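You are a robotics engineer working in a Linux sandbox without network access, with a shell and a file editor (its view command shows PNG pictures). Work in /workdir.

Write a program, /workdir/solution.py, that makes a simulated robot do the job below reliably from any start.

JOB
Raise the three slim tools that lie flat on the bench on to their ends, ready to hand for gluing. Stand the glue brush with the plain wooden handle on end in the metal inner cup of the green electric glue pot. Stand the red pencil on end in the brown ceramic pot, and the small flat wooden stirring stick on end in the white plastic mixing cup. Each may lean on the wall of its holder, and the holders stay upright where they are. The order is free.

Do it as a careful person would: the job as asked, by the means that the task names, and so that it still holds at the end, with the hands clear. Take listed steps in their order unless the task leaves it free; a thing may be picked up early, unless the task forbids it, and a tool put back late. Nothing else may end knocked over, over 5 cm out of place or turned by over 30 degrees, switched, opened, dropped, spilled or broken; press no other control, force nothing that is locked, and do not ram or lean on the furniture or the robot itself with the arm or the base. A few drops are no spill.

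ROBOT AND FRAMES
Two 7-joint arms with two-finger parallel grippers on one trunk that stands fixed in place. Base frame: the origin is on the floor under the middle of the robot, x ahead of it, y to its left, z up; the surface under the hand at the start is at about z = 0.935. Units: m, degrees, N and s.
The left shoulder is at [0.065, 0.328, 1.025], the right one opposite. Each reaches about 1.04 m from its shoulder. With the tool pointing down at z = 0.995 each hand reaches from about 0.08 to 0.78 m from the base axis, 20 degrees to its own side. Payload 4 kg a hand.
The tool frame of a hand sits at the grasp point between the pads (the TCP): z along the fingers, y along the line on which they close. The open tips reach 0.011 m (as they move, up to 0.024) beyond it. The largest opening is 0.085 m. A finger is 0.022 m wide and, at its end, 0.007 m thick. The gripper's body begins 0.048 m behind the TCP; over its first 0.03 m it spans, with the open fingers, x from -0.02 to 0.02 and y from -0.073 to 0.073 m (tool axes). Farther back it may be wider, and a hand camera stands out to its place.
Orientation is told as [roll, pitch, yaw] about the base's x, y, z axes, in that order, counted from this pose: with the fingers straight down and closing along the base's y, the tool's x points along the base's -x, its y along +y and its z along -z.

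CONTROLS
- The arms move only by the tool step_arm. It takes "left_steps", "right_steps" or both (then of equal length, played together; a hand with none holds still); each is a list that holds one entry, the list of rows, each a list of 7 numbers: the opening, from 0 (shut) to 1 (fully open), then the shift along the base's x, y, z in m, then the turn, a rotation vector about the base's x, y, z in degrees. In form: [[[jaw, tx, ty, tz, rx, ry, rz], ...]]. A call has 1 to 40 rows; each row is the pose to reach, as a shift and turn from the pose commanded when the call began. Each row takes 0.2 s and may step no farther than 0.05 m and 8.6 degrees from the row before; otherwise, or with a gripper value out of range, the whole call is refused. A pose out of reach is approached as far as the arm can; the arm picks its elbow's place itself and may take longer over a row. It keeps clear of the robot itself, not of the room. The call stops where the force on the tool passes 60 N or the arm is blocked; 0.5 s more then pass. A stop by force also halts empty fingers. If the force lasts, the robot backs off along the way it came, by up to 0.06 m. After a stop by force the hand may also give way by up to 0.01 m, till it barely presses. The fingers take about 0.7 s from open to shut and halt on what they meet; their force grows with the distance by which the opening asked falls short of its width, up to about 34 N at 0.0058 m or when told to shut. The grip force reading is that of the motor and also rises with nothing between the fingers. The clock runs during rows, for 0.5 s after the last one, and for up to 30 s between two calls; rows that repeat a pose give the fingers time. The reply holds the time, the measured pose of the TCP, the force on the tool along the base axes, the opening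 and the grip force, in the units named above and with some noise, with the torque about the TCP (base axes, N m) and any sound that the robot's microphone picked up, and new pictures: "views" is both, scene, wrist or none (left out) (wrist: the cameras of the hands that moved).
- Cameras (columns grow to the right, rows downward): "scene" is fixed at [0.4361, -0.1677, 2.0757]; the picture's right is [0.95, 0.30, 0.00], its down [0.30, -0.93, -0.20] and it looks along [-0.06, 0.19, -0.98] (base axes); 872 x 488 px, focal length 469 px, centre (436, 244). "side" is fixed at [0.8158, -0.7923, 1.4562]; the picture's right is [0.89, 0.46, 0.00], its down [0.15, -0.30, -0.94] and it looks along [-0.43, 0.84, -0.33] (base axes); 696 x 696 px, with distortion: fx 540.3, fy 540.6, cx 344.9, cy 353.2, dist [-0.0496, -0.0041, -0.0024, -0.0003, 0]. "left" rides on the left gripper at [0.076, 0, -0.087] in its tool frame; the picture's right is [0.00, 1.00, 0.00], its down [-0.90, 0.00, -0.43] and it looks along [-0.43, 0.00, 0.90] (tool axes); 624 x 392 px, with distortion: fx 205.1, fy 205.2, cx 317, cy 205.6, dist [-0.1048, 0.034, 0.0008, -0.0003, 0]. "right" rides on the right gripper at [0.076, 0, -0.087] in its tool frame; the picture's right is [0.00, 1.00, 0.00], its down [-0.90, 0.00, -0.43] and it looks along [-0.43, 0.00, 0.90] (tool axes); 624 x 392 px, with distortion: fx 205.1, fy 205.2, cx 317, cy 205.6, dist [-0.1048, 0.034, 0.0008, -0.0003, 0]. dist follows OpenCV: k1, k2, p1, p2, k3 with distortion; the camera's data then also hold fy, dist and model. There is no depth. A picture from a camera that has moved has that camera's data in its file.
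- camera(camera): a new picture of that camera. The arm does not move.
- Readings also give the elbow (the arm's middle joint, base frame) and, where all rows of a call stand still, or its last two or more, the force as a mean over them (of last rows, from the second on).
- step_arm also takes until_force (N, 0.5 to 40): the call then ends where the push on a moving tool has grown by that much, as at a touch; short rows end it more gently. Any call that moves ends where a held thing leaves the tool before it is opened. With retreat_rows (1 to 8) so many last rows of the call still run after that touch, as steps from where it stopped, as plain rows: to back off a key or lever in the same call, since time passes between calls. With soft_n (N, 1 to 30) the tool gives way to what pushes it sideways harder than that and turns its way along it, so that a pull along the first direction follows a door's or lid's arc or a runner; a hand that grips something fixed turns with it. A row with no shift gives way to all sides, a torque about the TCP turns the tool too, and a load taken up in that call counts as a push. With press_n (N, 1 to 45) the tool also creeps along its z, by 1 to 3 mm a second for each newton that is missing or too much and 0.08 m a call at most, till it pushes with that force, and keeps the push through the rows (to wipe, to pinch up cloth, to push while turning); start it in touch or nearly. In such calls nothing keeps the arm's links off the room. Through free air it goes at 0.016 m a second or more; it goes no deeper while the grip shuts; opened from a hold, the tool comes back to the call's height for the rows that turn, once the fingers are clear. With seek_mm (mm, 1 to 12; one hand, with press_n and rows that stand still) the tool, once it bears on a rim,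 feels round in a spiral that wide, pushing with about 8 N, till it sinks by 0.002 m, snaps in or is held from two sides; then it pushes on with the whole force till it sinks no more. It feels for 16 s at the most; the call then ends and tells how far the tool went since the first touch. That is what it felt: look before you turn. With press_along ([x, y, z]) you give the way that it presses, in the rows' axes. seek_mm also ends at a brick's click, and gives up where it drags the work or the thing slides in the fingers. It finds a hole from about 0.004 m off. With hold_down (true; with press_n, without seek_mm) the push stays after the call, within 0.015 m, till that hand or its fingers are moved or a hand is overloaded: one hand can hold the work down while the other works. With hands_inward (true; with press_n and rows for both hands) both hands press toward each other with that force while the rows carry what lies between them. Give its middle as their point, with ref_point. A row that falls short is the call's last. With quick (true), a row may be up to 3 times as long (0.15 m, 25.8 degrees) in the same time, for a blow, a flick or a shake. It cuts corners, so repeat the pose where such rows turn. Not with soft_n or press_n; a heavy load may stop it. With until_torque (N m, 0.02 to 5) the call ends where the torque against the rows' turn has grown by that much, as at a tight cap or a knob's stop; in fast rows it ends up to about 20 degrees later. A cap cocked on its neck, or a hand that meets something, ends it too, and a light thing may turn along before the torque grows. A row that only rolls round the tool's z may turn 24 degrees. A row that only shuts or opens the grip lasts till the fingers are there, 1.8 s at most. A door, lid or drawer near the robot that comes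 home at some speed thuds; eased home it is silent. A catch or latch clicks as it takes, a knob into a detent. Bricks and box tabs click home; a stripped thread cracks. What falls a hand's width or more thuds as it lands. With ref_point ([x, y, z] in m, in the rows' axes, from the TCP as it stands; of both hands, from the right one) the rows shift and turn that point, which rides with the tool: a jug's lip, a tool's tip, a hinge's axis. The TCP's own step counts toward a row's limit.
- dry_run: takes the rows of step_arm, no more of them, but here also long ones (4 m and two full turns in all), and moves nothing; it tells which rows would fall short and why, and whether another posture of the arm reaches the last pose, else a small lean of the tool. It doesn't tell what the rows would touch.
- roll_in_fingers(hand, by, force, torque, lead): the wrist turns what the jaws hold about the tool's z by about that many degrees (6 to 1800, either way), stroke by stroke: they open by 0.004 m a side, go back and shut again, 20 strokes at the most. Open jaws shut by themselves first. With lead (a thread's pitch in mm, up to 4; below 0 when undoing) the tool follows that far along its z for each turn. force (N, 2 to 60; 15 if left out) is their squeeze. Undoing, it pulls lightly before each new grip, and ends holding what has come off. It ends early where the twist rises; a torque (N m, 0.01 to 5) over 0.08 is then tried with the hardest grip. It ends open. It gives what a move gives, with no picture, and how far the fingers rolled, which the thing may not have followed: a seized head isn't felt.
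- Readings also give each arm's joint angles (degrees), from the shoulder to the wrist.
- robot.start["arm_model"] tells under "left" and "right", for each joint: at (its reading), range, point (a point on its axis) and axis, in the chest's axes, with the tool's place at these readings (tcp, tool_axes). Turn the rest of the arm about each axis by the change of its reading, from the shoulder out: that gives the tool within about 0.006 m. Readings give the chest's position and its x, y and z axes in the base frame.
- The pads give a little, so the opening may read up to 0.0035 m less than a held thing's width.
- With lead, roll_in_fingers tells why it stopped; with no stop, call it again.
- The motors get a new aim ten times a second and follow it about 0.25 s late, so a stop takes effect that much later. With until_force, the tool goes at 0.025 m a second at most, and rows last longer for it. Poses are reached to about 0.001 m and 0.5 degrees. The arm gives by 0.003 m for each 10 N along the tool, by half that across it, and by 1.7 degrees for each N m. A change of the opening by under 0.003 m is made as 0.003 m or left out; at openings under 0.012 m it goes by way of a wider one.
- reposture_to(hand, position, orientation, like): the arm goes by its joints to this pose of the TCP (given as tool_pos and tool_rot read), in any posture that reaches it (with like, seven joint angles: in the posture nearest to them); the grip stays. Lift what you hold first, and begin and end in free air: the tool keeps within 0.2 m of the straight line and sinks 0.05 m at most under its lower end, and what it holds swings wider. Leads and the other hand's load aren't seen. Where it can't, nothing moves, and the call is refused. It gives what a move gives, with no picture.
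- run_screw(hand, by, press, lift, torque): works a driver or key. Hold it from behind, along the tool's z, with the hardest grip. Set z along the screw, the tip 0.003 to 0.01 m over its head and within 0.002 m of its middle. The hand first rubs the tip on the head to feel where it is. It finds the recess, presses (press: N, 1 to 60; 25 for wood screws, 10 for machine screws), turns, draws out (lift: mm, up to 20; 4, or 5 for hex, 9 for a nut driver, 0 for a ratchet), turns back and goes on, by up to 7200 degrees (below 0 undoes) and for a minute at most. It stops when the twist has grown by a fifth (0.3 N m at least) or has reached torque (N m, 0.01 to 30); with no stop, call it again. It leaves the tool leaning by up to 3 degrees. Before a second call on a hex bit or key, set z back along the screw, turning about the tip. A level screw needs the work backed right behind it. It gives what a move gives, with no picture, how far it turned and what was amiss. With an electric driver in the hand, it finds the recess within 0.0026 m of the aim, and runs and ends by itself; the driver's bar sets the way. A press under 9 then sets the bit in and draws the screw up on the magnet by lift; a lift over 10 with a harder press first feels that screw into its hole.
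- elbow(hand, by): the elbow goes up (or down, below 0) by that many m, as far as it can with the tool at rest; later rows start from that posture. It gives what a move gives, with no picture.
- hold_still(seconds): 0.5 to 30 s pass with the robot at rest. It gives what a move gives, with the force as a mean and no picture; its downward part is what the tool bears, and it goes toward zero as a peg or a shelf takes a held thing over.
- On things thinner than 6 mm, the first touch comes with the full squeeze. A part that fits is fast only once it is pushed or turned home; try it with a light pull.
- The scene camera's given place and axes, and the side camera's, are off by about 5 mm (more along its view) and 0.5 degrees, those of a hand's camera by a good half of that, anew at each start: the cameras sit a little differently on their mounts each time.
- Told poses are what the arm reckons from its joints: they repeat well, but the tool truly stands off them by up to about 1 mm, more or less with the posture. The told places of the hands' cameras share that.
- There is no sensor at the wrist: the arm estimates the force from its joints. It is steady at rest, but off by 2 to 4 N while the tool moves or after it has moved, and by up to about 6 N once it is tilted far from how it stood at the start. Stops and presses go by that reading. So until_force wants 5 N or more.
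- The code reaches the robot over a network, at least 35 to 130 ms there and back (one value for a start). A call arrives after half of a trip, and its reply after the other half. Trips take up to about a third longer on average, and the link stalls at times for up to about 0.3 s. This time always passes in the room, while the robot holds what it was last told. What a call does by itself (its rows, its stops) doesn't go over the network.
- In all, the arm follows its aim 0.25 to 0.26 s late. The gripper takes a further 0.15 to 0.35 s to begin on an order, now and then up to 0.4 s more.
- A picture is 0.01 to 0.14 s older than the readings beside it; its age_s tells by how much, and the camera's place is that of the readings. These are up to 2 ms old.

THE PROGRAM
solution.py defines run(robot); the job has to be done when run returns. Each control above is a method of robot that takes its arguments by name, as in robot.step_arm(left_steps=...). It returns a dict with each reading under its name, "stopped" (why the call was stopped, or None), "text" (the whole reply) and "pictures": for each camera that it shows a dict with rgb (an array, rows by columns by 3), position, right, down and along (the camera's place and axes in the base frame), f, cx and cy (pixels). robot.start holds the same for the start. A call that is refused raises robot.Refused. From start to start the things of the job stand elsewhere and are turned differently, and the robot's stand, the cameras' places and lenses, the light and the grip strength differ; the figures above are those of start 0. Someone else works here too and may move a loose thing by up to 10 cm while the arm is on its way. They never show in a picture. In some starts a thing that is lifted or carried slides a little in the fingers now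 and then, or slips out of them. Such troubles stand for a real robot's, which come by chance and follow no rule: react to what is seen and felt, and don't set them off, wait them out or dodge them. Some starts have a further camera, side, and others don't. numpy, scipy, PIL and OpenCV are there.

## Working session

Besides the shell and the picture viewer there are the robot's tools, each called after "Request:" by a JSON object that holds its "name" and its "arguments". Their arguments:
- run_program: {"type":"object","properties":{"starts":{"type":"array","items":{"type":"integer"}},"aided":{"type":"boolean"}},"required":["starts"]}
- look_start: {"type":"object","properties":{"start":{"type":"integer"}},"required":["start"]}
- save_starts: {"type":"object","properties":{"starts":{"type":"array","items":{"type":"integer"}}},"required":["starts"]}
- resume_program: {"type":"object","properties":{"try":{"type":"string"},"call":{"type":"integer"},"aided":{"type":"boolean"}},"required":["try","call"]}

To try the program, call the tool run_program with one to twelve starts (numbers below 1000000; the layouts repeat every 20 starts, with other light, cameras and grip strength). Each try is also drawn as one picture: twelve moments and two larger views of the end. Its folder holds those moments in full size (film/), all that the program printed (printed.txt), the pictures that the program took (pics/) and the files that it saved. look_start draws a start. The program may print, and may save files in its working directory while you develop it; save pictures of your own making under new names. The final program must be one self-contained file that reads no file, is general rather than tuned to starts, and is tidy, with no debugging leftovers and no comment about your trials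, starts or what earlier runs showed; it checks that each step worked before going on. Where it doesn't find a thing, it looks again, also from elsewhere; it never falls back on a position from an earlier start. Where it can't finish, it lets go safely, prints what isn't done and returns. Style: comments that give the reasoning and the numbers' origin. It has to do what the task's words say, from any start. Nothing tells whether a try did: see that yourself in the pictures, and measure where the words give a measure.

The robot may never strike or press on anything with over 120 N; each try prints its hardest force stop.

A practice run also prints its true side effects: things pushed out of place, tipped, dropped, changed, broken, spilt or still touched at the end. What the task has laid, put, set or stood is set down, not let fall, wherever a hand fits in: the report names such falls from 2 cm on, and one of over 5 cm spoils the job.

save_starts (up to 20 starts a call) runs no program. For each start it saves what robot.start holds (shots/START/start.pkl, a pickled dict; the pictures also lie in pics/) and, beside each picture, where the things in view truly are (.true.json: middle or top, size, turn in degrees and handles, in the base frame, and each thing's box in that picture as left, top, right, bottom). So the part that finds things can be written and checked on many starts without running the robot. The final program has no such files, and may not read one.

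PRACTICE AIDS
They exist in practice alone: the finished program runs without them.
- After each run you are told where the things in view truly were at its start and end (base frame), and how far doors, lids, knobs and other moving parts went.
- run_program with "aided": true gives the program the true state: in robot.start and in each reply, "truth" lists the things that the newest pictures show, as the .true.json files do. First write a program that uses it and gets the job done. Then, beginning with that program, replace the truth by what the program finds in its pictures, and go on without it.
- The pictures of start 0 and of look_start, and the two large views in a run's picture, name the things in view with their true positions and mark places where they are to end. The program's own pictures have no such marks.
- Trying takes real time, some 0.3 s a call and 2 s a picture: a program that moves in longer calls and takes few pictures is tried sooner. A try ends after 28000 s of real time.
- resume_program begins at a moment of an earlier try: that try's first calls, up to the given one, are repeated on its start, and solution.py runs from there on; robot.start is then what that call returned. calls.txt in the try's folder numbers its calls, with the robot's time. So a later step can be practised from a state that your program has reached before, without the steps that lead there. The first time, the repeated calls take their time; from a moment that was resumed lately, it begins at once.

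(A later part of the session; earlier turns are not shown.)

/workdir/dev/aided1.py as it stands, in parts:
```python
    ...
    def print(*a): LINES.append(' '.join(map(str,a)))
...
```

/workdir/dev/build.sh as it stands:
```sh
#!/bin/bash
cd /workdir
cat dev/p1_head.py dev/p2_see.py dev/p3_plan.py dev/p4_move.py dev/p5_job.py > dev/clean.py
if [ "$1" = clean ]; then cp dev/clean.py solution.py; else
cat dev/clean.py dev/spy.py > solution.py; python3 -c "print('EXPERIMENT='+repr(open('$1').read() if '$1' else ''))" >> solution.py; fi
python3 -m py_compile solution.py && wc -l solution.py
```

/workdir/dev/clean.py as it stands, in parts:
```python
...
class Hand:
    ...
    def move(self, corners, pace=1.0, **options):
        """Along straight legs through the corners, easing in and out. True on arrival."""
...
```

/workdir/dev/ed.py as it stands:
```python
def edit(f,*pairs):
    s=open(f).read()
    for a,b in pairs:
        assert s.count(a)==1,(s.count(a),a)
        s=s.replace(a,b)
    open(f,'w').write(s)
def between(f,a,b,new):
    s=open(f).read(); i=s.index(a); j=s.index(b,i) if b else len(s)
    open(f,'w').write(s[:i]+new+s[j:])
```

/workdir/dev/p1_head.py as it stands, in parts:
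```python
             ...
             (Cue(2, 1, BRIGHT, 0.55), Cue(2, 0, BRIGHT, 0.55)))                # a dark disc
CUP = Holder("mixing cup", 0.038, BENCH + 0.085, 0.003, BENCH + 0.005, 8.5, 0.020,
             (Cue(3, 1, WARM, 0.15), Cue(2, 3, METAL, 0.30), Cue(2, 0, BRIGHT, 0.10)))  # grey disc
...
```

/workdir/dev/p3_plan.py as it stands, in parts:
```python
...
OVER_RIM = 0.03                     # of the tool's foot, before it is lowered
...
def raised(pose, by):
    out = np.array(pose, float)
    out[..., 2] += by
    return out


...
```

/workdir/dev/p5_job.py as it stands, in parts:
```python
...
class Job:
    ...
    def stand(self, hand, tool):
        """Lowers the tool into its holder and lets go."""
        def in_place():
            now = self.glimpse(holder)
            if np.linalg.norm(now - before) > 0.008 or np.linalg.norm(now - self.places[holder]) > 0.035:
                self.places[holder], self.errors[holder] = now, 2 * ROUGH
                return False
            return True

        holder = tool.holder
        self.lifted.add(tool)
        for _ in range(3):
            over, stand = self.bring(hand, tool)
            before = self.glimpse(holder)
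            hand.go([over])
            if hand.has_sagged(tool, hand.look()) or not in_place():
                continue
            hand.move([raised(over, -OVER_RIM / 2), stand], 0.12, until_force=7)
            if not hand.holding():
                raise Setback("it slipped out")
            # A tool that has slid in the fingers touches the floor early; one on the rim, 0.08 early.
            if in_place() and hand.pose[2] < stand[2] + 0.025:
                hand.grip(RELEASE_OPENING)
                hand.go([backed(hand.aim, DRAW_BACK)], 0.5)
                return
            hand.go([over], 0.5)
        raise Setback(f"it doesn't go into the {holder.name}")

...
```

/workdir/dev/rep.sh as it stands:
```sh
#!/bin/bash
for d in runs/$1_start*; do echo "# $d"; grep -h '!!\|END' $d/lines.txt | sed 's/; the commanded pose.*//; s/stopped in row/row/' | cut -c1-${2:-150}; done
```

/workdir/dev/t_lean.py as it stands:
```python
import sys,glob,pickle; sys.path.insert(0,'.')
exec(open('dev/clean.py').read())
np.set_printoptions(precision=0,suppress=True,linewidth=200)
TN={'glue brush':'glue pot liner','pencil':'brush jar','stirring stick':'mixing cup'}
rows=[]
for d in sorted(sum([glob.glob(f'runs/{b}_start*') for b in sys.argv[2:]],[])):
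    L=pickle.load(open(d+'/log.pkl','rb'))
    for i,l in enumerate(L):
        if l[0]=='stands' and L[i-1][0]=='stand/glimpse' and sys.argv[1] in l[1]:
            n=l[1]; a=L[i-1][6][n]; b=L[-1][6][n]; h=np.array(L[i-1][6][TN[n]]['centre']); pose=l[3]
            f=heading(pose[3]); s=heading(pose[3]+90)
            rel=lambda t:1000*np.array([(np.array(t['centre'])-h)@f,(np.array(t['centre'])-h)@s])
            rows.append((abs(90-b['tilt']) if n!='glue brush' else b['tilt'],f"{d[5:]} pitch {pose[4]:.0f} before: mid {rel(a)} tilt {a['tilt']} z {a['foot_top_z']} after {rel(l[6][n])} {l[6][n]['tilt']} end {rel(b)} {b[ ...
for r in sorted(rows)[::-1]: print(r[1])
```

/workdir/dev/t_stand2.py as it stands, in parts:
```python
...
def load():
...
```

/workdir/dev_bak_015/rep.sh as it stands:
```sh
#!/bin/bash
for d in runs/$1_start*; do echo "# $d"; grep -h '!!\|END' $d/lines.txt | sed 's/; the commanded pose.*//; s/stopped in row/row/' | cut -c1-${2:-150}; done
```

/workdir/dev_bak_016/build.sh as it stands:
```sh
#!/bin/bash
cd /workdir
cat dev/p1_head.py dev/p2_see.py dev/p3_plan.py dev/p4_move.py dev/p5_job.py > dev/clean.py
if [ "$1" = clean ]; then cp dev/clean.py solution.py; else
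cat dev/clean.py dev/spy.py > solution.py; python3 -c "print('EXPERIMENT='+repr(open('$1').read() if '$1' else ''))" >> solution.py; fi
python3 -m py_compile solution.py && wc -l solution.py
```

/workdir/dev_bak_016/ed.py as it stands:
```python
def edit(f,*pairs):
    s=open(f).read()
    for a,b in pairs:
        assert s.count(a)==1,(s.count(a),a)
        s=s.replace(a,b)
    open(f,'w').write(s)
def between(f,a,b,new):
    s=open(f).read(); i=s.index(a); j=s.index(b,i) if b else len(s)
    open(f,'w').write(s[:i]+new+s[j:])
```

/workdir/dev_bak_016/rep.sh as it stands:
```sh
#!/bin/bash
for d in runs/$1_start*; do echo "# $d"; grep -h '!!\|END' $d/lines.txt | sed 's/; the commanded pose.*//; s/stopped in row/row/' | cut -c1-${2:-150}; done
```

```bash
cd /workdir; python3 - <<'E'
import pickle
L=pickle.load(open('runs/018_start52/log.pkl','rb'))
print([ (i,l[0]) for i,l in enumerate(L)][8:16]); print(L[-1][6]['stirring stick'])
E
sed -i "s/L\[i-1\]\[0\]=='stand\/glimpse'/L[i-1][0].startswith('stand\/') and 'glimpse' in L[i-1][0]/" dev/t_lean.py; python3 dev/t_lean.py stick 014 015 018
```

```text
[(8, 'fetch/still_there'), (9, 'fetch/pinch'), (10, 'fetch/lift'), (11, 'stand/bring'), (12, 'stand/glimpse/scene'), (13, 'stand'), (14, 'stand/glimpse/scene'), (15, 'stand/glimpse/scene')]
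{'name': 'stirring stick', 'centre': [0.407, 0.107, 1.006], 'size': [0.16, 0.012, 0.006], 'yaw': 108.0, 'tilt': 125, 'foot_top_z': [0.939, 1.073]}
018_start52 pitch -68 before: mid [-32.   4.] tilt 99 z [0.942, 1.101] after [-20.   2.] 125 end [-20.   2.] 125
018_start47 pitch -68 before: mid [-36.  -0.] tilt 98 z [0.963, 1.122] after [-22.   3.] 125 end [-22.   3.] 125
015_start34 pitch -69 before: mid [-29.  -0.] tilt 100 z [0.942, 1.1] after [-21.  -1.] 125 end [-21.  -1.] 125
015_start32 pitch -68 before: mid [-27.   6.] tilt 99 z [0.939, 1.098] after [-21.   4.] 125 end [-21.   4.] 125
014_start32 pitch -68 before: mid [-26.   2.] tilt 99 z [0.939, 1.098] after [-21.   2.] 125 end [-21.   2.] 125
015_start35 pitch -68 before: mid [-33.  -1.] tilt 98 z [0.944, 1.103] after [-31.  -1.] 103 end [-31.  -1.] 103
018_start50 pitch -69 before: mid [-35.   1.] tilt 99 z [0.956, 1.115] after [-31.   4.] 102 end [-31.   4.] 102
014_start31 pitch -69 before: mid [-33.   1.] tilt 102 z [0.94, 1.098] after [-32.   0.] 102 end [-32.   0.] 102
015_start13 pitch -69 before: mid [-31.   1.] tilt 101 z [0.942, 1.1] after [-31.   1.] 101 end [-31.   1.] 101
018_start55 pitch -69 before: mid [-30.   1.] tilt 99 z [0.941, 1.1] after [-31.   1.] 100 end [-31.   1.] 100
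015_start23 pitch -69 before: mid [-32.  -0.] tilt 99 z [0.943, 1.103] after [-31.   1.] 100 end [-31.   1.] 100
018_start51 pitch -83 before: mid [-32.   1.] tilt 98 z [0.945, 1.104] after [-31.  -1.] 99 end [-31.  -1.] 99
018_start49 pitch -84 before: mid [-31.  -2.] tilt 98 z [0.939, 1.098] after [-31.  -1.] 99 end [-31.  -1.] 99
018_start48 pitch -84 before: mid [-30.  -2.] tilt 99 z [0.941, 1.1] after [-31.  -2.] 99 end [-31.  -2.] 99
018_start45 pitch -84 before: mid [-31.  -2.] tilt 99 z [0.939, 1.098] after [-31.  -2.] 99 end [-31.  -2.] 99
018_start44 pitch -68 before: mid [-32.   0.] tilt 98 z [0.946, 1.105] after [-32.   0.] 99 end [-32.   0.] 99
015_start37 pitch -69 before: mid [-33.  -1.] tilt 99 z [0.941, 1.1] after [-32.  -1.] 99 end [-32.  -1.] 99
015_start26 pitch -68 before: mid [-32.   1.] tilt 99 z [0.941, 1.1] after [-31.  -0.] 99 end [-31.  -0.] 99
014_start33 pitch -68 before: mid [-32.   2.] tilt 98 z [0.94, 1.1] after [-32.   2.] 99 end [-32.   2.] 99
014_start30 pitch -84 before: mid [-30.   1.] tilt 99 z [0.939, 1.098] after [-31.   1.] 99 end [-31.   1.] 99
014_start29 pitch -68 before: mid [-32.  -3.] tilt 98 z [0.943, 1.102] after [-32.  -3.] 99 end [-32.  -3.] 99
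014_start28 pitch -83 before: mid [-31.  -5.] tilt 98 z [0.943, 1.102] after [-31.  -5.] 99 end [-31.  -5.] 99
014_start27 pitch -69 before: mid [-33.  -1.] tilt 99 z [0.944, 1.103] after [-31.  -0.] 99 end [-31.  -0.] 99
014_start26 pitch -83 before: mid [-31.  -4.] tilt 98 z [0.942, 1.101] after [-31.  -3.] 99 end [-31.  -3.] 99
014_start25 pitch -84 before: mid [-32.  -2.] tilt 98 z [0.946, 1.105] after [-31.  -2.] 99 end [-31.  -2.] 99
014_start23 pitch -84 before: mid [-32.  -2.] tilt 98 z [0.942, 1.101] after [-31.  -2.] 99 end [-31.  -2.] 99
014_start20 pitch -68 before: mid [-32.  -0.] tilt 99 z [0.941, 1.1] after [-32.  -0.] 99 end [-32.  -0.] 99
018_start54 pitch -69 before: mid [-32.  -0.] tilt 98 z [0.939, 1.098] after [-32.  -0.] 98 end [-32.  -0.] 98
018_start53 pitch -60 before: mid [-31.   1.] tilt 98 z [0.941, 1.1] after [-31.   1.] 98 end [-31.   1.] 98
018_start46 pitch -69 before: mid [-31.  -2.] tilt 99 z [0.939, 1.098] after [-31.  -1.] 98 end [-31.  -1.] 98
015_start17 pitch -68 before: mid [-31.  -0.] tilt 99 z [0.941, 1.1] after [-31.  -0.] 98 end [-31.  -0.] 98
015_start14 pitch -83 before: mid [-32.  -2.] tilt 98 z [0.94, 1.099] after [-32.  -2.] 98 end [-32.  -2.] 98
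014_start21 pitch -83 before: mid [-31.  -1.] tilt 98 z [0.943, 1.103] after [-31.  -1.] 98 end [-31.  -1.] 98
```

```bash
cd /workdir; python3 dev/t_lean.py pencil 014 015 018 | cut -c1-120 | head -24; python3 dev/t_lean.py brush 014 015 018 | cut -c1-120 | head -8
```

```text
018_start46 pitch -96 before: mid [-19.  -2.] tilt 96 z [0.947, 1.119] after [-19.  -2.] 119 end [-19.  -2.] 119
014_start23 pitch -96 before: mid [-23.  -3.] tilt 97 z [0.947, 1.118] after [-18.  -2.] 119 end [-18.  -2.] 119
018_start47 pitch -81 before: mid [-19.  -0.] tilt 96 z [0.947, 1.119] after [-18.  -1.] 118 end [-18.  -1.] 118
018_start50 pitch -96 before: mid [-24.  -1.] tilt 96 z [0.952, 1.124] after [-18.  -3.] 117 end [-18.  -3.] 117
015_start32 pitch -81 before: mid [-11.   6.] tilt 95 z [0.939, 1.111] after [-18.   1.] 117 end [-18.   1.] 117
018_start52 pitch -81 before: mid [-17.   1.] tilt 98 z [0.946, 1.118] after [-18.   2.] 116 end [-18.   2.] 116
014_start25 pitch -81 before: mid [-24.  -3.] tilt 98 z [0.944, 1.116] after [-19.  -3.] 116 end [-19.  -3.] 116
014_start31 pitch -81 before: mid [-24.   2.] tilt 96 z [0.942, 1.114] after [-18.  -0.] 115 end [-18.  -0.] 115
014_start26 pitch -95 before: mid [-23.  -5.] tilt 95 z [0.943, 1.115] after [-18.  -3.] 115 end [-18.  -3.] 115
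014_start30 pitch -66 before: mid [-24.  -2.] tilt 95 z [0.944, 1.116] after [-18.  -4.] 114 end [-18.  -4.] 114
015_start35 pitch -81 before: mid [-17.  -1.] tilt 97 z [0.946, 1.118] after [-19.  -4.] 109 end [-19.  -4.] 109
014_start28 pitch -81 before: mid [-13.  -2.] tilt 95 z [0.939, 1.111] after [-22.  -3.] 107 end [-22.  -3.] 107
018_start55 pitch -96 before: mid [-16.   1.] tilt 96 z [0.939, 1.111] after [-23.  -3.] 104 end [-23.  -3.] 104
018_start48 pitch -80 before: mid [-18.   2.] tilt 95 z [0.946, 1.118] after [-23.  -1.] 103 end [-23.  -1.] 103
018_start54 pitch -81 before: mid [-15.  -0.] tilt 95 z [0.939, 1.111] after [-23.   3.] 101 end [-23.   3.] 101
014_start32 pitch -96 before: mid [-16.   2.] tilt 96 z [0.94, 1.112] after [-22.   2.] 101 end [-22.   2.] 101
014_start21 pitch -96 before: mid [-23.   2.] tilt 96 z [0.942, 1.114] after [-22.   2.] 101 end [-22.   2.] 101
018_start44 pitch -81 before: mid [-15.  -1.] tilt 95 z [0.939, 1.111] after [-22.   8.] 100 end [-22.   8.] 100
018_start53 pitch -96 before: mid [-20.  -1.] tilt 96 z [0.939, 1.111] after [-23.  -1.] 98 end [-23.  -1.] 98
018_start51 pitch -81 before: mid [-19.  -1.] tilt 95 z [0.939, 1.111] after [-23.  -1.] 98 end [-23.  -1.] 98
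018_start45 pitch -81 before: mid [-17.   0.] tilt 95 z [0.939, 1.111] after [-22.  -1.] 98 end [-22.  -1.] 98
015_start23 pitch -95 before: mid [-20.  -2.] tilt 96 z [0.947, 1.119] after [-22.  -2.] 98 end [-22.  -2.] 98
015_start13 pitch -81 before: mid [-20.   1.] tilt 96 z [0.941, 1.113] after [-23.   1.] 98 end [-23.   1.] 98
015_start36 pitch -96 before: mid [-20.  -1.] tilt 96 z [0.944, 1.116] after [-23.   0.] 97 end [-23.   0.] 97
014_start32 pitch -79 before: mid [-24.  36.] tilt 9 z [0.994, 1.195] after [-18.  13.] 43 end [-18.  13.] 43
014_start20 pitch -79 before: mid [-21.  38.] tilt 8 z [0.991, 1.192] after [-17.  14.] 43 end [-17.  14.] 43
018_start53 pitch -68 before: mid [-43.   1.] tilt 16 z [0.993, 1.191] after [-41.  -0.] 17 end [-41.  -0.] 17
018_start46 pitch -83 before: mid [-46.  -2.] tilt 16 z [0.999, 1.197] after [-42.  -2.] 17 end [-42.  -2.] 17
018_start55 pitch -84 before: mid [-38.   1.] tilt 13 z [0.988, 1.187] after [-41.   0.] 16 end [-41.   0.] 16
014_start33 pitch -80 before: mid [-24.  37.] tilt 11 z [0.994, 1.194] after [-25.  35.] 15 end [-25.  35.] 15
015_start35 pitch -84 before: mid [-38.  -4.] tilt 11 z [0.988, 1.188] after [-41.  -3.] 13 end [-41.  -3.] 13
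018_start54 pitch -84 before: mid [-38.   0.] tilt 9 z [0.988, 1.189] after [-42.   1.] 12 end [-42.   1.] 12
```

```bash
cd /workdir; python3 - <<'E'
import sys; sys.path.insert(0,'dev')
from ed import *
edit('dev/p1_head.py',("BENCH + 0.005, 8.5, 0.020,","BENCH + 0.005, 7.3, 0.0215,"))
edit('dev/p5_job.py',
('''            hand.move([raised(over, -OVER_RIM / 2), stand], 0.12, until_force=7)
''','''            if hand.move([raised(over, -OVER_RIM / 2), raised(stand, 0.006)], 0.12, until_force=7):
                # The pinch may be 0.01 out along the tool, so the floor is felt for, at 0.007 a second.
                hand.move([raised(stand, -0.010)], 0.035, until_force=6)
'''))
E
bash dev/build.sh
```

```text
1323 solution.py
```

Request:
{"name": "run_program", "arguments": {"starts": [52,55,46,47,56,57,58,59], "aided": true}}

```text
start 52: the program ran to its end; ended at 249 s after 114 calls; force stops 0; side effects: none; picture: runs/019_start52/film.png
truly, at the start (base frame, m): glue brush middle [0.35, 0.233, 0.943], turned -90.0 degrees; glue pot liner middle [0.775, 0.15, 1.056], turned -90.0 degrees; stirring stick middle [0.341, -0.009, 0.938], turned -43.0 degrees; mixing cup middle [0.4, 0.127, 0.978], turned -137.0 degrees; pencil middle [0.392, -0.404, 0.939], turned 24.0 degrees; brush jar middle [0.501, -0.313, 0.977], turned 153.0 degrees; kitchen scale tare button middle [0.584, 0.425, 0.954], slid to -0.0 (shut 0.0, open 0.002); white keytop middle [0.65, -0.335, 0.956], turned -90.0 degrees; white keytop middle [0.65, -0.37, 0.956], turned -90.0 degrees; white keytop middle [0.65, -0.3, 0.956], turned -90.0 degrees; white keytop middle [0.65, -0.405, 0.956], turned -90.0 degrees; white keytop middle [0.65, -0.44, 0.956],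 turned -90.0 degrees; white keytop middle [0.65, -0.475, 0.956], turned -90.0 degrees; keytop rack middle [0.647, -0.44, 0.95], turned -90.0 degrees; white keytop middle [0.65, -0.51, 0.956], turned -90.0 degrees; white keytop middle [0.65, -0.545, 0.956], turned -90.0 degrees
truly, at the end (base frame, m): glue brush middle [0.736, 0.165, 1.088], turned 76.0 degrees; glue pot liner middle [0.775, 0.15, 1.056], turned -90.0 degrees; stirring stick middle [0.402, 0.096, 1.019], turned 95.0 degrees; mixing cup middle [0.4, 0.127, 0.978], turned -137.0 degrees; pencil middle [0.491, -0.328, 1.015], turned 63.0 degrees; brush jar middle [0.501, -0.313, 0.977], turned 153.0 degrees; kitchen scale tare button middle [0.584, 0.425, 0.954], slid to -0.0 (shut 0.0, open 0.002); polishing rag middle [0.412, 0.745, 0.938], its own corners [[0.301, 0.832, 0.938], [0.328, 0.635, 0.941], [0.523, 0.661, 0.939], [0.499, 0.855, 0.938]], 100% lying open; white keytop middle [0.65, -0.475, 0.956], turned -90.0 degrees; white keytop middle [0.65, -0.44, 0.956], turned -90.0 degrees; white keytop middle [0.65, -0.51, 0.956], turned -90.0 degrees; white keytop middle [0.65, -0.405, 0.956], turned -90.0 degrees; white keytop middle [0.65, -0.545, 0.956], turned -90.0 degrees; white keytop middle [0.65, -0.37, 0.956], turned -90.0 degrees; white keytop middle [0.65, -0.58, 0.956], turned -90.0 degrees; white keytop middle [0.65, -0.335, 0.956], turned -90.0 degrees
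truly, parts that move: kitchen scale tare button slides from 0 (shut) to 2 (open) mm: -0 at the start, -0 to -0 on the way, -0 at the end; dial turns from 0 (shut) to 355 (open) degrees: 0 at the start, 0 to 0 on the way, 0 at the end; glue pot switch turns from -14 (shut) to 14 (open) degrees: -14 at the start, -14 to -14 on the way, -14 at the end; jacket thermometer needle turns from 0 (shut) to 270 (open) degrees: 0 at the start, 0 to 0 on the way, 0 at the end; liner thermometer needle turns from 0 (shut) to 270 (open) degrees: 0 at the start, 0 to 0 on the way, 0 at the end

start 55: the program ran to its end; ended at 190 s after 97 calls; force stops 0; side effects: none; picture: runs/019_start55/film.png
truly, at the start (base frame, m): glue brush middle [0.3, 0.233, 0.943], turned -90.0 degrees; glue pot liner middle [0.725, 0.15, 1.056], turned -90.0 degrees; stirring stick middle [0.388, 0.014, 0.938], turned -159.0 degrees; mixing cup middle [0.387, 0.12, 0.978], turned -35.0 degrees; pencil middle [0.262, -0.06, 0.939], turned 81.0 degrees; brush jar middle [0.392, -0.214, 0.977], turned 163.0 degrees; kitchen scale tare button middle [0.534, 0.425, 0.954], slid to -0.0 (shut 0.0, open 0.002); white keytop middle [0.6, -0.335, 0.956], turned -90.0 degrees; white keytop middle [0.6, -0.37, 0.956], turned -90.0 degrees; white keytop middle [0.6, -0.3, 0.956], turned -90.0 degrees; white keytop middle [0.6, -0.405, 0.956], turned -90.0 degrees; white keytop middle [0.6, -0.44, 0.956], turned -90.0 degrees; white keytop middle [0.6, -0.475, 0.956], turned -90.0 degrees; keytop rack middle [0.597, -0.44, 0.95], turned -90.0 degrees; white keytop middle [0.6, -0.51, 0.956], turned -90.0 degrees; white keytop middle [0.6, -0.545, 0.956], turned -90.0 degrees
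truly, at the end (base frame, m): glue brush middle [0.685, 0.137, 1.088], turned 118.0 degrees; glue pot liner middle [0.725, 0.15, 1.056], turned -90.0 degrees; stirring stick middle [0.391, 0.089, 1.019], turned -80.0 degrees; mixing cup middle [0.387, 0.12, 0.978], turned -35.0 degrees; pencil middle [0.392, -0.237, 1.024], turned -86.0 degrees; brush jar middle [0.392, -0.214, 0.977], turned 163.0 degrees; kitchen scale tare button middle [0.534, 0.425, 0.954], slid to -0.0 (shut 0.0, open 0.002); white keytop middle [0.6, -0.475, 0.956], turned -90.0 degrees; white keytop middle [0.6, -0.44, 0.956], turned -90.0 degrees; white keytop middle [0.6, -0.51, 0.956], turned -90.0 degrees; white keytop middle [0.6, -0.405, 0.956], turned -90.0 degrees; white keytop middle [0.6, -0.545, 0.956], turned -90.0 degrees; white keytop middle [0.6, -0.37, 0.956], turned -90.0 degrees; polishing rag middle [0.362, 0.745, 0.938], its own corners [[0.251, 0.832, 0.938], [0.278, 0.635, 0.941], [0.473, 0.661, 0.939], [0.449, 0.855, 0.938]], 100% lying open; white keytop middle [0.6, -0.58, 0.956], turned -90.0 degrees; white keytop middle [0.6, -0.335, 0.956], turned -90.0 degrees
truly, parts that move: kitchen scale tare button slides from 0 (shut) to 2 (open) mm: -0 at the start, -0 to -0 on the way, -0 at the end; glue pot switch turns from -14 (shut) to 14 (open) degrees: -14 at the start, -14 to -14 on the way, -14 at the end; ink pad lid turns from 0 (shut) to 165 (open) degrees: -0 at the start, -0 to -0 on the way, -0 at the end; dial turns from 0 (shut) to 355 (open) degrees: 0 at the start, 0 to 0 on the way, 0 at the end; liner thermometer needle turns from 0 (shut) to 270 (open) degrees: 0 at the start, 0 to 0 on the way, 0 at the end; jacket thermometer needle turns from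 0 (shut) to 270 (open) degrees: 0 at the start, 0 to 0 on the way, 0 at the end

start 46: the program ran to its end; ended at 267 s after 125 calls; force stops 0; side effects: none; picture: runs/019_start46/film.png
truly, at the start (base frame, m): glue brush middle [0.35, 0.183, 0.943], turned -90.0 degrees; glue pot liner middle [0.775, 0.1, 1.056], turned -90.0 degrees; stirring stick middle [0.347, 0.067, 0.938], turned 80.0 degrees; mixing cup middle [0.466, 0.09, 0.978], turned 71.0 degrees; pencil middle [0.419, -0.364, 0.939], turned -20.0 degrees; brush jar middle [0.322, -0.28, 0.977], turned -92.0 degrees; kitchen scale tare button middle [0.584, 0.375, 0.954], slid to -0.0 (shut 0.0, open 0.002); white keytop middle [0.65, -0.35, 0.956], turned -90.0 degrees; white keytop middle [0.65, -0.385, 0.956], turned -90.0 degrees; white keytop middle [0.65, -0.42, 0.956], turned -90.0 degrees; white keytop middle [0.65, -0.455, 0.956], turned -90.0 degrees; white keytop middle [0.65, -0.49, 0.956], turned -90.0 degrees; white keytop middle [0.65, -0.525, 0.956], turned -90.0 degrees; kitchen scale middle [0.67, 0.43, 0.944], turned -90.0 degrees; keytop rack middle [0.647, -0.49, 0.95], turned -90.0 degrees; key lead middle [0.682, -0.262, 0.944], turned -90.0 degrees
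truly, at the end (base frame, m): glue brush middle [0.741, 0.128, 1.085], turned 61.0 degrees; glue pot liner middle [0.772, 0.1, 1.056], turned -94.0 degrees; stirring stick middle [0.438, 0.076, 1.018], turned 25.0 degrees; mixing cup middle [0.466, 0.09, 0.978], turned 71.0 degrees; pencil middle [0.32, -0.303, 1.024], turned 77.0 degrees; brush jar middle [0.322, -0.28, 0.977], turned -92.0 degrees; polishing rag middle [0.412, 0.695, 0.938], its own corners [[0.301, 0.782, 0.938], [0.328, 0.585, 0.941], [0.523, 0.611, 0.939], [0.499, 0.805, 0.938]], 100% lying open; kitchen scale tare button middle [0.584, 0.375, 0.954], slid to -0.0 (shut 0.0, open 0.002); white keytop middle [0.65, -0.455, 0.956], turned -90.0 degrees; white keytop middle [0.65, -0.49, 0.956], turned -90.0 degrees; white keytop middle [0.65, -0.42, 0.956], turned -90.0 degrees; white keytop middle [0.65, -0.525, 0.956], turned -90.0 degrees; white keytop middle [0.65, -0.385, 0.956], turned -90.0 degrees; white keytop middle [0.65, -0.56, 0.956], turned -90.0 degrees; white keytop middle [0.65, -0.35, 0.956], turned -90.0 degrees; sanding block middle [0.6, 0.63, 0.95], turned -10.0 degrees
truly, parts that move: kitchen scale tare button slides from 0 (shut) to 2 (open) mm: -0 at the start, -0 to -0 on the way, -0 at the end; dial turns from 0 (shut) to 355 (open) degrees: 0 at the start, 0 to 0 on the way, 0 at the end; glue pot switch turns from -14 (shut) to 14 (open) degrees: -14 at the start, -14 to -14 on the way, -14 at the end; liner thermometer needle turns from 0 (shut) to 270 (open) degrees: 0 at the start, 0 to 0 on the way, 0 at the end; jacket thermometer needle turns from 0 (shut) to 270 (open) degrees: 0 at the start, 0 to 0 on the way, 0 at the end

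start 47: the program ran to its end; ended at 237 s after 105 calls; force stops 0; side effects: none; picture: runs/019_start47/film.png
truly, at the start (base frame, m): glue brush middle [0.3, 0.183, 0.943], turned -90.0 degrees; glue pot liner middle [0.725, 0.1, 1.056], turned -90.0 degrees; stirring stick middle [0.346, -0.022, 0.938], turned -10.0 degrees; mixing cup middle [0.374, 0.088, 0.978], turned -9.0 degrees; pencil middle [0.365, -0.295, 0.939], turned -76.0 degrees; brush jar middle [0.406, -0.157, 0.977], turned 89.0 degrees; kitchen scale tare button middle [0.534, 0.375, 0.954], slid to -0.0 (shut 0.0, open 0.002); white keytop middle [0.6, -0.35, 0.956], turned -90.0 degrees; white keytop middle [0.6, -0.385, 0.956], turned -90.0 degrees; white keytop middle [0.6, -0.42, 0.956], turned -90.0 degrees; white keytop middle [0.6, -0.455, 0.956], turned -90.0 degrees; white keytop middle [0.6, -0.49, 0.956], turned -90.0 degrees; kitchen scale middle [0.62, 0.43, 0.944], turned -90.0 degrees; key lead middle [0.632, -0.262, 0.944], turned -90.0 degrees; white keytop middle [0.6, -0.525, 0.956], turned -90.0 degrees; keytop rack middle [0.597, -0.49, 0.95], turned -90.0 degrees
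truly, at the end (base frame, m): glue brush middle [0.692, 0.126, 1.088], turned -47.0 degrees; glue pot liner middle [0.725, 0.1, 1.056], turned -90.0 degrees; stirring stick middle [0.372, 0.056, 1.018], turned 85.0 degrees; mixing cup middle [0.374, 0.087, 0.978], turned -8.0 degrees; pencil middle [0.404, -0.18, 1.024], turned 86.0 degrees; brush jar middle [0.406, -0.157, 0.977], turned 89.0 degrees; kitchen scale tare button middle [0.534, 0.375, 0.954], slid to -0.0 (shut 0.0, open 0.002); polishing rag middle [0.362, 0.695, 0.938], its own corners [[0.251, 0.782, 0.938], [0.278, 0.585, 0.941], [0.473, 0.611, 0.939], [0.449, 0.805, 0.938]], 100% lying open; white keytop middle [0.6, -0.455, 0.956], turned -90.0 degrees; white keytop middle [0.6, -0.49, 0.956], turned -90.0 degrees; white keytop middle [0.6, -0.42, 0.956], turned -90.0 degrees; white keytop middle [0.6, -0.525, 0.956], turned -90.0 degrees; white keytop middle [0.6, -0.385, 0.956], turned -90.0 degrees; white keytop middle [0.6, -0.56, 0.956], turned -90.0 degrees; white keytop middle [0.6, -0.35, 0.956], turned -90.0 degrees; white keytop middle [0.6, -0.595, 0.956], turned -90.0 degrees
truly, parts that move: kitchen scale tare button slides from 0 (shut) to 2 (open) mm: -0 at the start, -0 to -0 on the way, -0 at the end; glue pot switch turns from -14 (shut) to 14 (open) degrees: -14 at the start, -14 to -14 on the way, -14 at the end; ink pad lid turns from 0 (shut) to 165 (open) degrees: -0 at the start, -0 to -0 on the way, -0 at the end; dial turns from 0 (shut) to 355 (open) degrees: 0 at the start, 0 to 0 on the way, 0 at the end; liner thermometer needle turns from 0 (shut) to 270 (open) degrees: 0 at the start, 0 to 0 on the way, 0 at the end; jacket thermometer needle turns from 0 (shut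) to 270 (open) degrees: 0 at the start, 0 to 0 on the way, 0 at the end

start 56: the program ran to its end; ended at 192 s after 96 calls; force stops 0; side effects: none; picture: runs/019_start56/film.png
truly, at the start (base frame, m): glue brush middle [0.25, 0.233, 0.943], turned -90.0 degrees; glue pot liner middle [0.675, 0.15, 1.056], turned -90.0 degrees; stirring stick middle [0.239, -0.063, 0.938], turned -178.0 degrees; mixing cup middle [0.363, 0.014, 0.978], turned -58.0 degrees; pencil middle [0.26, -0.228, 0.939], turned 73.0 degrees; brush jar middle [0.382, -0.219, 0.977], turned -104.0 degrees; kitchen scale tare button middle [0.484, 0.425, 0.954], slid to -0.0 (shut 0.0, open 0.002); white keytop middle [0.55, -0.335, 0.956], turned -90.0 degrees; white keytop middle [0.55, -0.37, 0.956], turned -90.0 degrees; white keytop middle [0.55, -0.3, 0.956], turned -90.0 degrees; white keytop middle [0.55, -0.405, 0.956], turned -90.0 degrees; white keytop middle [0.55, -0.44, 0.956], turned -90.0 degrees; white keytop middle [0.55, -0.475, 0.956], turned -90.0 degrees; keytop rack middle [0.547, -0.44, 0.95], turned -90.0 degrees; white keytop middle [0.55, -0.51, 0.956], turned -90.0 degrees; kitchen scale middle [0.57, 0.48, 0.944], turned -90.0 degrees
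truly, at the end (base frame, m): glue brush middle [0.634, 0.141, 1.087], turned 110.0 degrees; glue pot liner middle [0.675, 0.15, 1.056], turned -90.0 degrees; stirring stick middle [0.367, 0.045, 1.018], turned 83.0 degrees; mixing cup middle [0.363, 0.014, 0.978], turned -58.0 degrees; pencil middle [0.377, -0.241, 1.024], turned -106.0 degrees; brush jar middle [0.382, -0.219, 0.977], turned -104.0 degrees; kitchen scale tare button middle [0.484, 0.425, 0.954], slid to -0.0 (shut 0.0, open 0.002); white keytop middle [0.55, -0.475, 0.956], turned -90.0 degrees; white keytop middle [0.55, -0.44, 0.956], turned -90.0 degrees; white keytop middle [0.55, -0.51, 0.956], turned -90.0 degrees; white keytop middle [0.55, -0.405, 0.956], turned -90.0 degrees; white keytop middle [0.55, -0.545, 0.956], turned -90.0 degrees; white keytop middle [0.55, -0.37, 0.956], turned -90.0 degrees; white keytop middle [0.55, -0.58, 0.956], turned -90.0 degrees; white keytop middle [0.55, -0.335, 0.956], turned -90.0 degrees; keytop rack middle [0.547, -0.44, 0.95], turned -90.0 degrees
truly, parts that move: kitchen scale tare button slides from 0 (shut) to 2 (open) mm: -0 at the start, -0 to -0 on the way, -0 at the end; dial turns from 0 (shut) to 355 (open) degrees: 0 at the start, 0 to 0 on the way, 0 at the end; glue pot switch turns from -14 (shut) to 14 (open) degrees: -14 at the start, -14 to -14 on the way, -14 at the end; liner thermometer needle turns from 0 (shut) to 270 (open) degrees: 0 at the start, 0 to 0 on the way, 0 at the end; jacket thermometer needle turns from 0 (shut) to 270 (open) degrees: 0 at the start, 0 to 0 on the way, 0 at the end

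start 57: the program ran to its end; ended at 181 s after 94 calls; force stops 0; side effects: none; picture: runs/019_start57/film.png
truly, at the start (base frame, m): glue brush middle [0.3, 0.233, 0.943], turned -90.0 degrees; glue pot liner middle [0.725, 0.15, 1.056], turned -90.0 degrees; stirring stick middle [0.304, 0.133, 0.938], turned 40.0 degrees; mixing cup middle [0.366, 0.003, 0.978], turned -44.0 degrees; pencil middle [0.26, -0.361, 0.939], turned -96.0 degrees; brush jar middle [0.401, -0.142, 0.977], turned -57.0 degrees; kitchen scale tare button middle [0.534, 0.425, 0.954], slid to -0.0 (shut 0.0, open 0.002); white keytop middle [0.6, -0.335, 0.956], turned -90.0 degrees; white keytop middle [0.6, -0.37, 0.956], turned -90.0 degrees; white keytop middle [0.6, -0.3, 0.956], turned -90.0 degrees; white keytop middle [0.6, -0.405, 0.956], turned -90.0 degrees; white keytop middle [0.6, -0.44, 0.956], turned -90.0 degrees; white keytop middle [0.6, -0.475, 0.956], turned -90.0 degrees; keytop rack middle [0.597, -0.44, 0.95], turned -90.0 degrees; white keytop middle [0.6, -0.51, 0.956], turned -90.0 degrees; white keytop middle [0.6, -0.545, 0.956], turned -90.0 degrees
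truly, at the end (base frame, m): glue brush middle [0.693, 0.178, 1.086], turned 50.0 degrees; glue pot liner middle [0.724, 0.15, 1.056], turned -91.0 degrees; stirring stick middle [0.373, 0.034, 1.019], turned -100.0 degrees; mixing cup middle [0.366, 0.003, 0.978], turned -44.0 degrees; pencil middle [0.419, -0.146, 1.015], turned 173.0 degrees; brush jar middle [0.401, -0.142, 0.977], turned -57.0 degrees; kitchen scale tare button middle [0.534, 0.425, 0.954], slid to -0.0 (shut 0.0, open 0.002); white keytop middle [0.6, -0.475, 0.956], turned -90.0 degrees; white keytop middle [0.6, -0.44, 0.956], turned -90.0 degrees; white keytop middle [0.6, -0.51, 0.956], turned -90.0 degrees; white keytop middle [0.6, -0.405, 0.956], turned -90.0 degrees; white keytop middle [0.6, -0.545, 0.956], turned -90.0 degrees; white keytop middle [0.6, -0.37, 0.956], turned -90.0 degrees; polishing rag middle [0.362, 0.745, 0.938], its own corners [[0.251, 0.832, 0.938], [0.278, 0.635, 0.941], [0.473, 0.661, 0.939], [0.449, 0.855, 0.938]], 100% lying open; white keytop middle [0.6, -0.58, 0.956], turned -90.0 degrees; white keytop middle [0.6, -0.335, 0.956], turned -90.0 degrees
truly, parts that move: kitchen scale tare button slides from 0 (shut) to 2 (open) mm: -0 at the start, -0 to -0 on the way, -0 at the end; dial turns from 0 (shut) to 355 (open) degrees: 0 at the start, 0 to 0 on the way, 0 at the end; glue pot switch turns from -14 (shut) to 14 (open) degrees: -14 at the start, -14 to -14 on the way, -14 at the end; liner thermometer needle turns from 0 (shut) to 270 (open) degrees: 0 at the start, 0 to 0 on the way, 0 at the end; jacket thermometer needle turns from 0 (shut) to 270 (open) degrees: 0 at the start, 0 to 0 on the way, 0 at the end

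start 58: the program ran to its end; ended at 187 s after 99 calls; force stops 0; side effects: none; picture: runs/019_start58/film.png
truly, at the start (base frame, m): glue brush middle [0.35, 0.183, 0.943], turned -90.0 degrees; glue pot liner middle [0.775, 0.1, 1.056], turned -90.0 degrees; stirring stick middle [0.333, 0.085, 0.938], turned -148.0 degrees; mixing cup middle [0.483, -0.051, 0.978], turned 179.0 degrees; pencil middle [0.403, -0.159, 0.939], turned -162.0 degrees; brush jar middle [0.463, -0.306, 0.977], turned -88.0 degrees; kitchen scale tare button middle [0.584, 0.375, 0.954], slid to -0.0 (shut 0.0, open 0.002); white keytop middle [0.65, -0.35, 0.956], turned -90.0 degrees; white keytop middle [0.65, -0.385, 0.956], turned -90.0 degrees; white keytop middle [0.65, -0.42, 0.956], turned -90.0 degrees; white keytop middle [0.65, -0.455, 0.956], turned -90.0 degrees; white keytop middle [0.65, -0.49, 0.956], turned -90.0 degrees; white keytop middle [0.65, -0.525, 0.956], turned -90.0 degrees; kitchen scale middle [0.67, 0.43, 0.944], turned -90.0 degrees; keytop rack middle [0.647, -0.49, 0.95], turned -90.0 degrees; key lead middle [0.682, -0.262, 0.944], turned -90.0 degrees
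truly, at the end (base frame, m): glue brush middle [0.743, 0.127, 1.088], turned 48.0 degrees; glue pot liner middle [0.775, 0.1, 1.056], turned -90.0 degrees; stirring stick middle [0.475, -0.021, 1.019], turned 106.0 degrees; mixing cup middle [0.483, -0.051, 0.978], turned 179.0 degrees; pencil middle [0.446, -0.291, 1.024], turned 132.0 degrees; brush jar middle [0.463, -0.306, 0.977], turned -88.0 degrees; polishing rag middle [0.412, 0.695, 0.938], its own corners [[0.301, 0.782, 0.938], [0.328, 0.585, 0.941], [0.523, 0.611, 0.939], [0.499, 0.805, 0.938]], 100% lying open; kitchen scale tare button middle [0.584, 0.375, 0.954], slid to -0.0 (shut 0.0, open 0.002); white keytop middle [0.65, -0.455, 0.956], turned -90.0 degrees; white keytop middle [0.65, -0.49, 0.956], turned -90.0 degrees; white keytop middle [0.65, -0.42, 0.956], turned -90.0 degrees; white keytop middle [0.65, -0.525, 0.956], turned -90.0 degrees; white keytop middle [0.65, -0.385, 0.956], turned -90.0 degrees; white keytop middle [0.65, -0.56, 0.956], turned -90.0 degrees; white keytop middle [0.65, -0.35, 0.956], turned -90.0 degrees; sanding block middle [0.6, 0.63, 0.95], turned -10.0 degrees
truly, parts that move: kitchen scale tare button slides from 0 (shut) to 2 (open) mm: -0 at the start, -0 to -0 on the way, -0 at the end; glue pot switch turns from -14 (shut) to 14 (open) degrees: -14 at the start, -14 to -14 on the way, -14 at the end; jacket thermometer needle turns from 0 (shut) to 270 (open) degrees: 0 at the start, 0 to 0 on the way, 0 at the end; dial turns from 0 (shut) to 355 (open) degrees: 0 at the start, 0 to 0 on the way, 0 at the end; liner thermometer needle turns from 0 (shut) to 270 (open) degrees: 0 at the start, 0 to 0 on the way, 0 at the end

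start 59: the program ran to its end; ended at 206 s after 105 calls; force stops 0; side effects: none; picture: runs/019_start59/film.png
truly, at the start (base frame, m): glue brush middle [0.35, 0.233, 0.943], turned -90.0 degrees; glue pot liner middle [0.775, 0.15, 1.056], turned -90.0 degrees; stirring stick middle [0.45, -0.08, 0.938], turned -80.0 degrees; mixing cup middle [0.429, 0.089, 0.978], turned -65.0 degrees; pencil middle [0.448, -0.353, 0.939], turned 124.0 degrees; brush jar middle [0.479, -0.219, 0.977], turned -66.0 degrees; kitchen scale tare button middle [0.584, 0.425, 0.954], slid to -0.0 (shut 0.0, open 0.002); white keytop middle [0.65, -0.335, 0.956], turned -90.0 degrees; white keytop middle [0.65, -0.37, 0.956], turned -90.0 degrees; white keytop middle [0.65, -0.3, 0.956], turned -90.0 degrees; white keytop middle [0.65, -0.405, 0.956], turned -90.0 degrees; white keytop middle [0.65, -0.44, 0.956], turned -90.0 degrees; white keytop middle [0.65, -0.475, 0.956], turned -90.0 degrees; keytop rack middle [0.647, -0.44, 0.95], turned -90.0 degrees; white keytop middle [0.65, -0.51, 0.956], turned -90.0 degrees; white keytop middle [0.65, -0.545, 0.956], turned -90.0 degrees
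truly, at the end (base frame, m): glue brush middle [0.735, 0.137, 1.088], turned 109.0 degrees; glue pot liner middle [0.774, 0.15, 1.056], turned -89.0 degrees; stirring stick middle [0.425, 0.057, 1.019], turned 81.0 degrees; mixing cup middle [0.429, 0.089, 0.978], turned -64.0 degrees; pencil middle [0.478, -0.242, 1.024], turned -87.0 degrees; brush jar middle [0.479, -0.219, 0.977], turned -66.0 degrees; kitchen scale tare button middle [0.584, 0.425, 0.954], slid to -0.0 (shut 0.0, open 0.002); polishing rag middle [0.412, 0.745, 0.938], its own corners [[0.301, 0.832, 0.938], [0.328, 0.635, 0.941], [0.523, 0.661, 0.939], [0.499, 0.855, 0.938]], 100% lying open; white keytop middle [0.65, -0.475, 0.956], turned -90.0 degrees; white keytop middle [0.65, -0.44, 0.956], turned -90.0 degrees; white keytop middle [0.65, -0.51, 0.956], turned -90.0 degrees; white keytop middle [0.65, -0.405, 0.956], turned -90.0 degrees; white keytop middle [0.65, -0.545, 0.956], turned -90.0 degrees; white keytop middle [0.65, -0.37, 0.956], turned -90.0 degrees; white keytop middle [0.65, -0.58, 0.956], turned -90.0 degrees; white keytop middle [0.65, -0.335, 0.956], turned -90.0 degrees
truly, parts that move: kitchen scale tare button slides from 0 (shut) to 2 (open) mm: -0 at the start, -0 to -0 on the way, -0 at the end; glue pot switch turns from -14 (shut) to 14 (open) degrees: -14 at the start, -14 to -14 on the way, -14 at the end; dial turns from 0 (shut) to 355 (open) degrees: 0 at the start, 0 to 0 on the way, 0 at the end; ink pad lid turns from 0 (shut) to 165 (open) degrees: -0 at the start, -0 to -0 on the way, -0 at the end; liner thermometer needle turns from 0 (shut) to 270 (open) degrees: 0 at the start, 0 to 0 on the way, 0 at the end; jacket thermometer needle turns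 from 0 (shut) to 270 (open) degrees: 0 at the start, 0 to 0 on the way, 0 at the end
```

```bash
cd /workdir; bash dev/rep.sh 019 140 | grep -v 'STOP stand row'; grep -c 'STOP stand stopped' runs/019*/lines.txt | tr '\n' ' '; echo; for t in brush stick pencil; do python3 dev/t_lean.py $t 019 | cut -c1-120; done; tail -12 runs/019_start46/calls.txt | cut -c1-200
```

```text
# runs/019_start46
 114.6 !!TOOL SHIFT stirring stick [0.347, 0.067, 0.938] [0.347, 0.059, 0.938] 81.0 83.0
 114.6 !!STOP fetch/lift row 7 (right hand): the held thing left the tool
 114.6 !!PRINT Setback with the stirring stick: the right hand didn't arrive (row 7 (right hand): the held thing left the tool
 144.4 !!STOP fetch/lift row 9 (right hand): the held thing left the tool
 144.4 !!PRINT Setback with the stirring stick: the right hand didn't arrive (row 9 (right hand): the held thing left the tool
 266.7 END cpu 28 [('glue brush', 20), ('stirring stick', 101), ('pencil', 98)]
# runs/019_start47
  49.1 !!TOOL SHIFT glue brush [0.3, 0.183, 0.943] [0.372, 0.237, 0.943] -90.0 98.0
  96.2    gauge 11 stand/bring slant 21 (from 15) foot moved 15 bias -2 err [ 1.  1. -1.]  !!SAG
 201.6    gauge 35 fetch/lift slant 20 (from 15) foot moved 10 bias 4 err [ 7. -0.  1.]  !!SAG
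 237.2 END cpu 40 [('glue brush', 9), ('stirring stick', 102), ('pencil', 97)]
# runs/019_start52
  49.0 !!TOOL SHIFT glue brush [0.351, 0.234, 0.943] [0.364, 0.237, 0.943] -92.0 -91.0
  49.0 !!STOP fetch/lift row 7 (left hand): the held thing left the tool
  49.0 !!PRINT Setback with the glue brush: the left hand didn't arrive (row 7 (left hand): the held thing left the tool
 245.6 END cpu 41 [('glue brush', 10), ('stirring stick', 97), ('pencil', 117)]
# runs/019_start55
 189.6 END cpu 19 [('glue brush', 11), ('stirring stick', 97), ('pencil', 101)]
# runs/019_start56
 188.6 END cpu 19 [('glue brush', 13), ('stirring stick', 101), ('pencil', 99)]
# runs/019_start57
 177.7 END cpu 21 [('glue brush', 16), ('stirring stick', 97), ('pencil', 61)]
# runs/019_start58
  91.9 !!TOOL SHIFT stirring stick [0.333, 0.085, 0.938] [0.372, 0.001, 0.938] -148.0 -153.0
 183.9 END cpu 22 [('glue brush', 8), ('stirring stick', 97), ('pencil', 98)]
# runs/019_start59
 151.2 !!TOOL SHIFT pencil [0.448, -0.353, 0.939] [0.465, -0.438, 0.939] 124.0 122.0
 205.6 END cpu 21 [('glue brush', 10), ('stirring stick', 97), ('pencil', 100)]
runs/019_start46/lines.txt:1 runs/019_start47/lines.txt:1 runs/019_start52/lines.txt:3 runs/019_start55/lines.txt:3 runs/019_start56/lines.txt:3 runs/019_start57/lines.txt:1 runs/019_start58/lines.txt:3 runs/019_start59/lines.txt:3 
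019_start46 pitch -83 before: mid [-43.   0.] tilt 20 z [0.992, 1.186] after [-42.   0.] 20 end [-42.   0.] 20
019_start57 pitch -84 before: mid [-43.  -0.] tilt 16 z [0.988, 1.185] after [-42.   1.] 16 end [-42.   1.] 16
019_start56 pitch -83 before: mid [-38.   1.] tilt 9 z [0.988, 1.189] after [-42.   5.] 13 end [-42.   5.] 13
019_start55 pitch -84 before: mid [-42.   1.] tilt 11 z [0.988, 1.188] after [-42.   1.] 11 end [-42.   1.] 11
019_start59 pitch -84 before: mid [-41.   1.] tilt 10 z [0.988, 1.188] after [-41.   1.] 10 end [-41.   1.] 10
019_start52 pitch -83 before: mid [-42.  -1.] tilt 10 z [0.988, 1.188] after [-42.  -1.] 10 end [-42.  -1.] 10
019_start47 pitch -78 before: mid [-42.  -1.] tilt 9 z [0.988, 1.188] after [-42.  -1.] 9 end [-42.  -1.] 9
019_start58 pitch -84 before: mid [-42.   0.] tilt 8 z [0.988, 1.189] after [-42.   0.] 8 end [-42.   0.] 8
019_start47 pitch -67 before: mid [-31.   0.] tilt 100 z [0.939, 1.097] after [-30.   1.] 102 end [-30.   1.] 102
019_start56 pitch -82 before: mid [-28.   1.] tilt 97 z [0.939, 1.098] after [-31.   0.] 101 end [-31.   0.] 101
019_start46 pitch -67 before: mid [-29.  -1.] tilt 100 z [0.939, 1.098] after [-31.  -1.] 101 end [-31.  -1.] 101
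019_start59 pitch -82 before: mid [-31.   0.] tilt 97 z [0.939, 1.098] after [-31.  -1.] 97 end [-31.  -1.] 97
019_start58 pitch -82 before: mid [-31.   1.] tilt 98 z [0.939, 1.098] after [-31.   1.] 97 end [-31.   1.] 97
019_start57 pitch -67 before: mid [-32.   2.] tilt 98 z [0.939, 1.098] after [-31.   3.] 97 end [-31.   3.] 97
019_start55 pitch -67 before: mid [-31.   1.] tilt 97 z [0.939, 1.098] after [-31.   2.] 97 end [-31.   2.] 97
019_start52 pitch -83 before: mid [-31.   2.] tilt 97 z [0.939, 1.098] after [-31.   1.] 97 end [-31.   1.] 97
019_start57 pitch -66 before: mid [-23.   0.] tilt 95 z [0.94, 1.112] after [  5. -18.] 61 end [  5. -18.] 61
019_start52 pitch -81 before: mid [-16.   2.] tilt 98 z [0.938, 1.11] after [-18.   2.] 117 end [-18.   2.] 117
019_start55 pitch -96 before: mid [-17.   0.] tilt 96 z [0.939, 1.111] after [-23.  -4.] 101 end [-23.  -4.] 101
019_start59 pitch -81 before: mid [-17.   0.] tilt 96 z [0.939, 1.111] after [-23.  -3.] 100 end [-23.  -3.] 100
019_start56 pitch -81 before: mid [-23.  -1.] tilt 95 z [0.939, 1.111] after [-22.  -1.] 99 end [-22.  -1.] 99
019_start58 pitch -81 before: mid [-19.  -1.] tilt 95 z [0.939, 1.111] after [-23.   0.] 98 end [-23.   0.] 98
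019_start46 pitch -96 before: mid [-20.  -2.] tilt 96 z [0.939, 1.111] after [-23.  -1.] 98 end [-23.  -1.] 98
019_start47 pitch -76 before: mid [-19.  -0.] tilt 95 z [0.939, 1.111] after [-23.   0.] 97 end [-23.   0.] 97
114 245.7 s step_arm
115 245.8 s camera
116 248.0 s step_arm
117 249.8 s step_arm
118 249.9 s camera
119 253.6 s step_arm
120 253.7 s camera
121 256.7 s step_arm
122 261.4 s reposture_to
123 261.5 s camera
124 266.7 s step_arm
125 266.8 s camera
```

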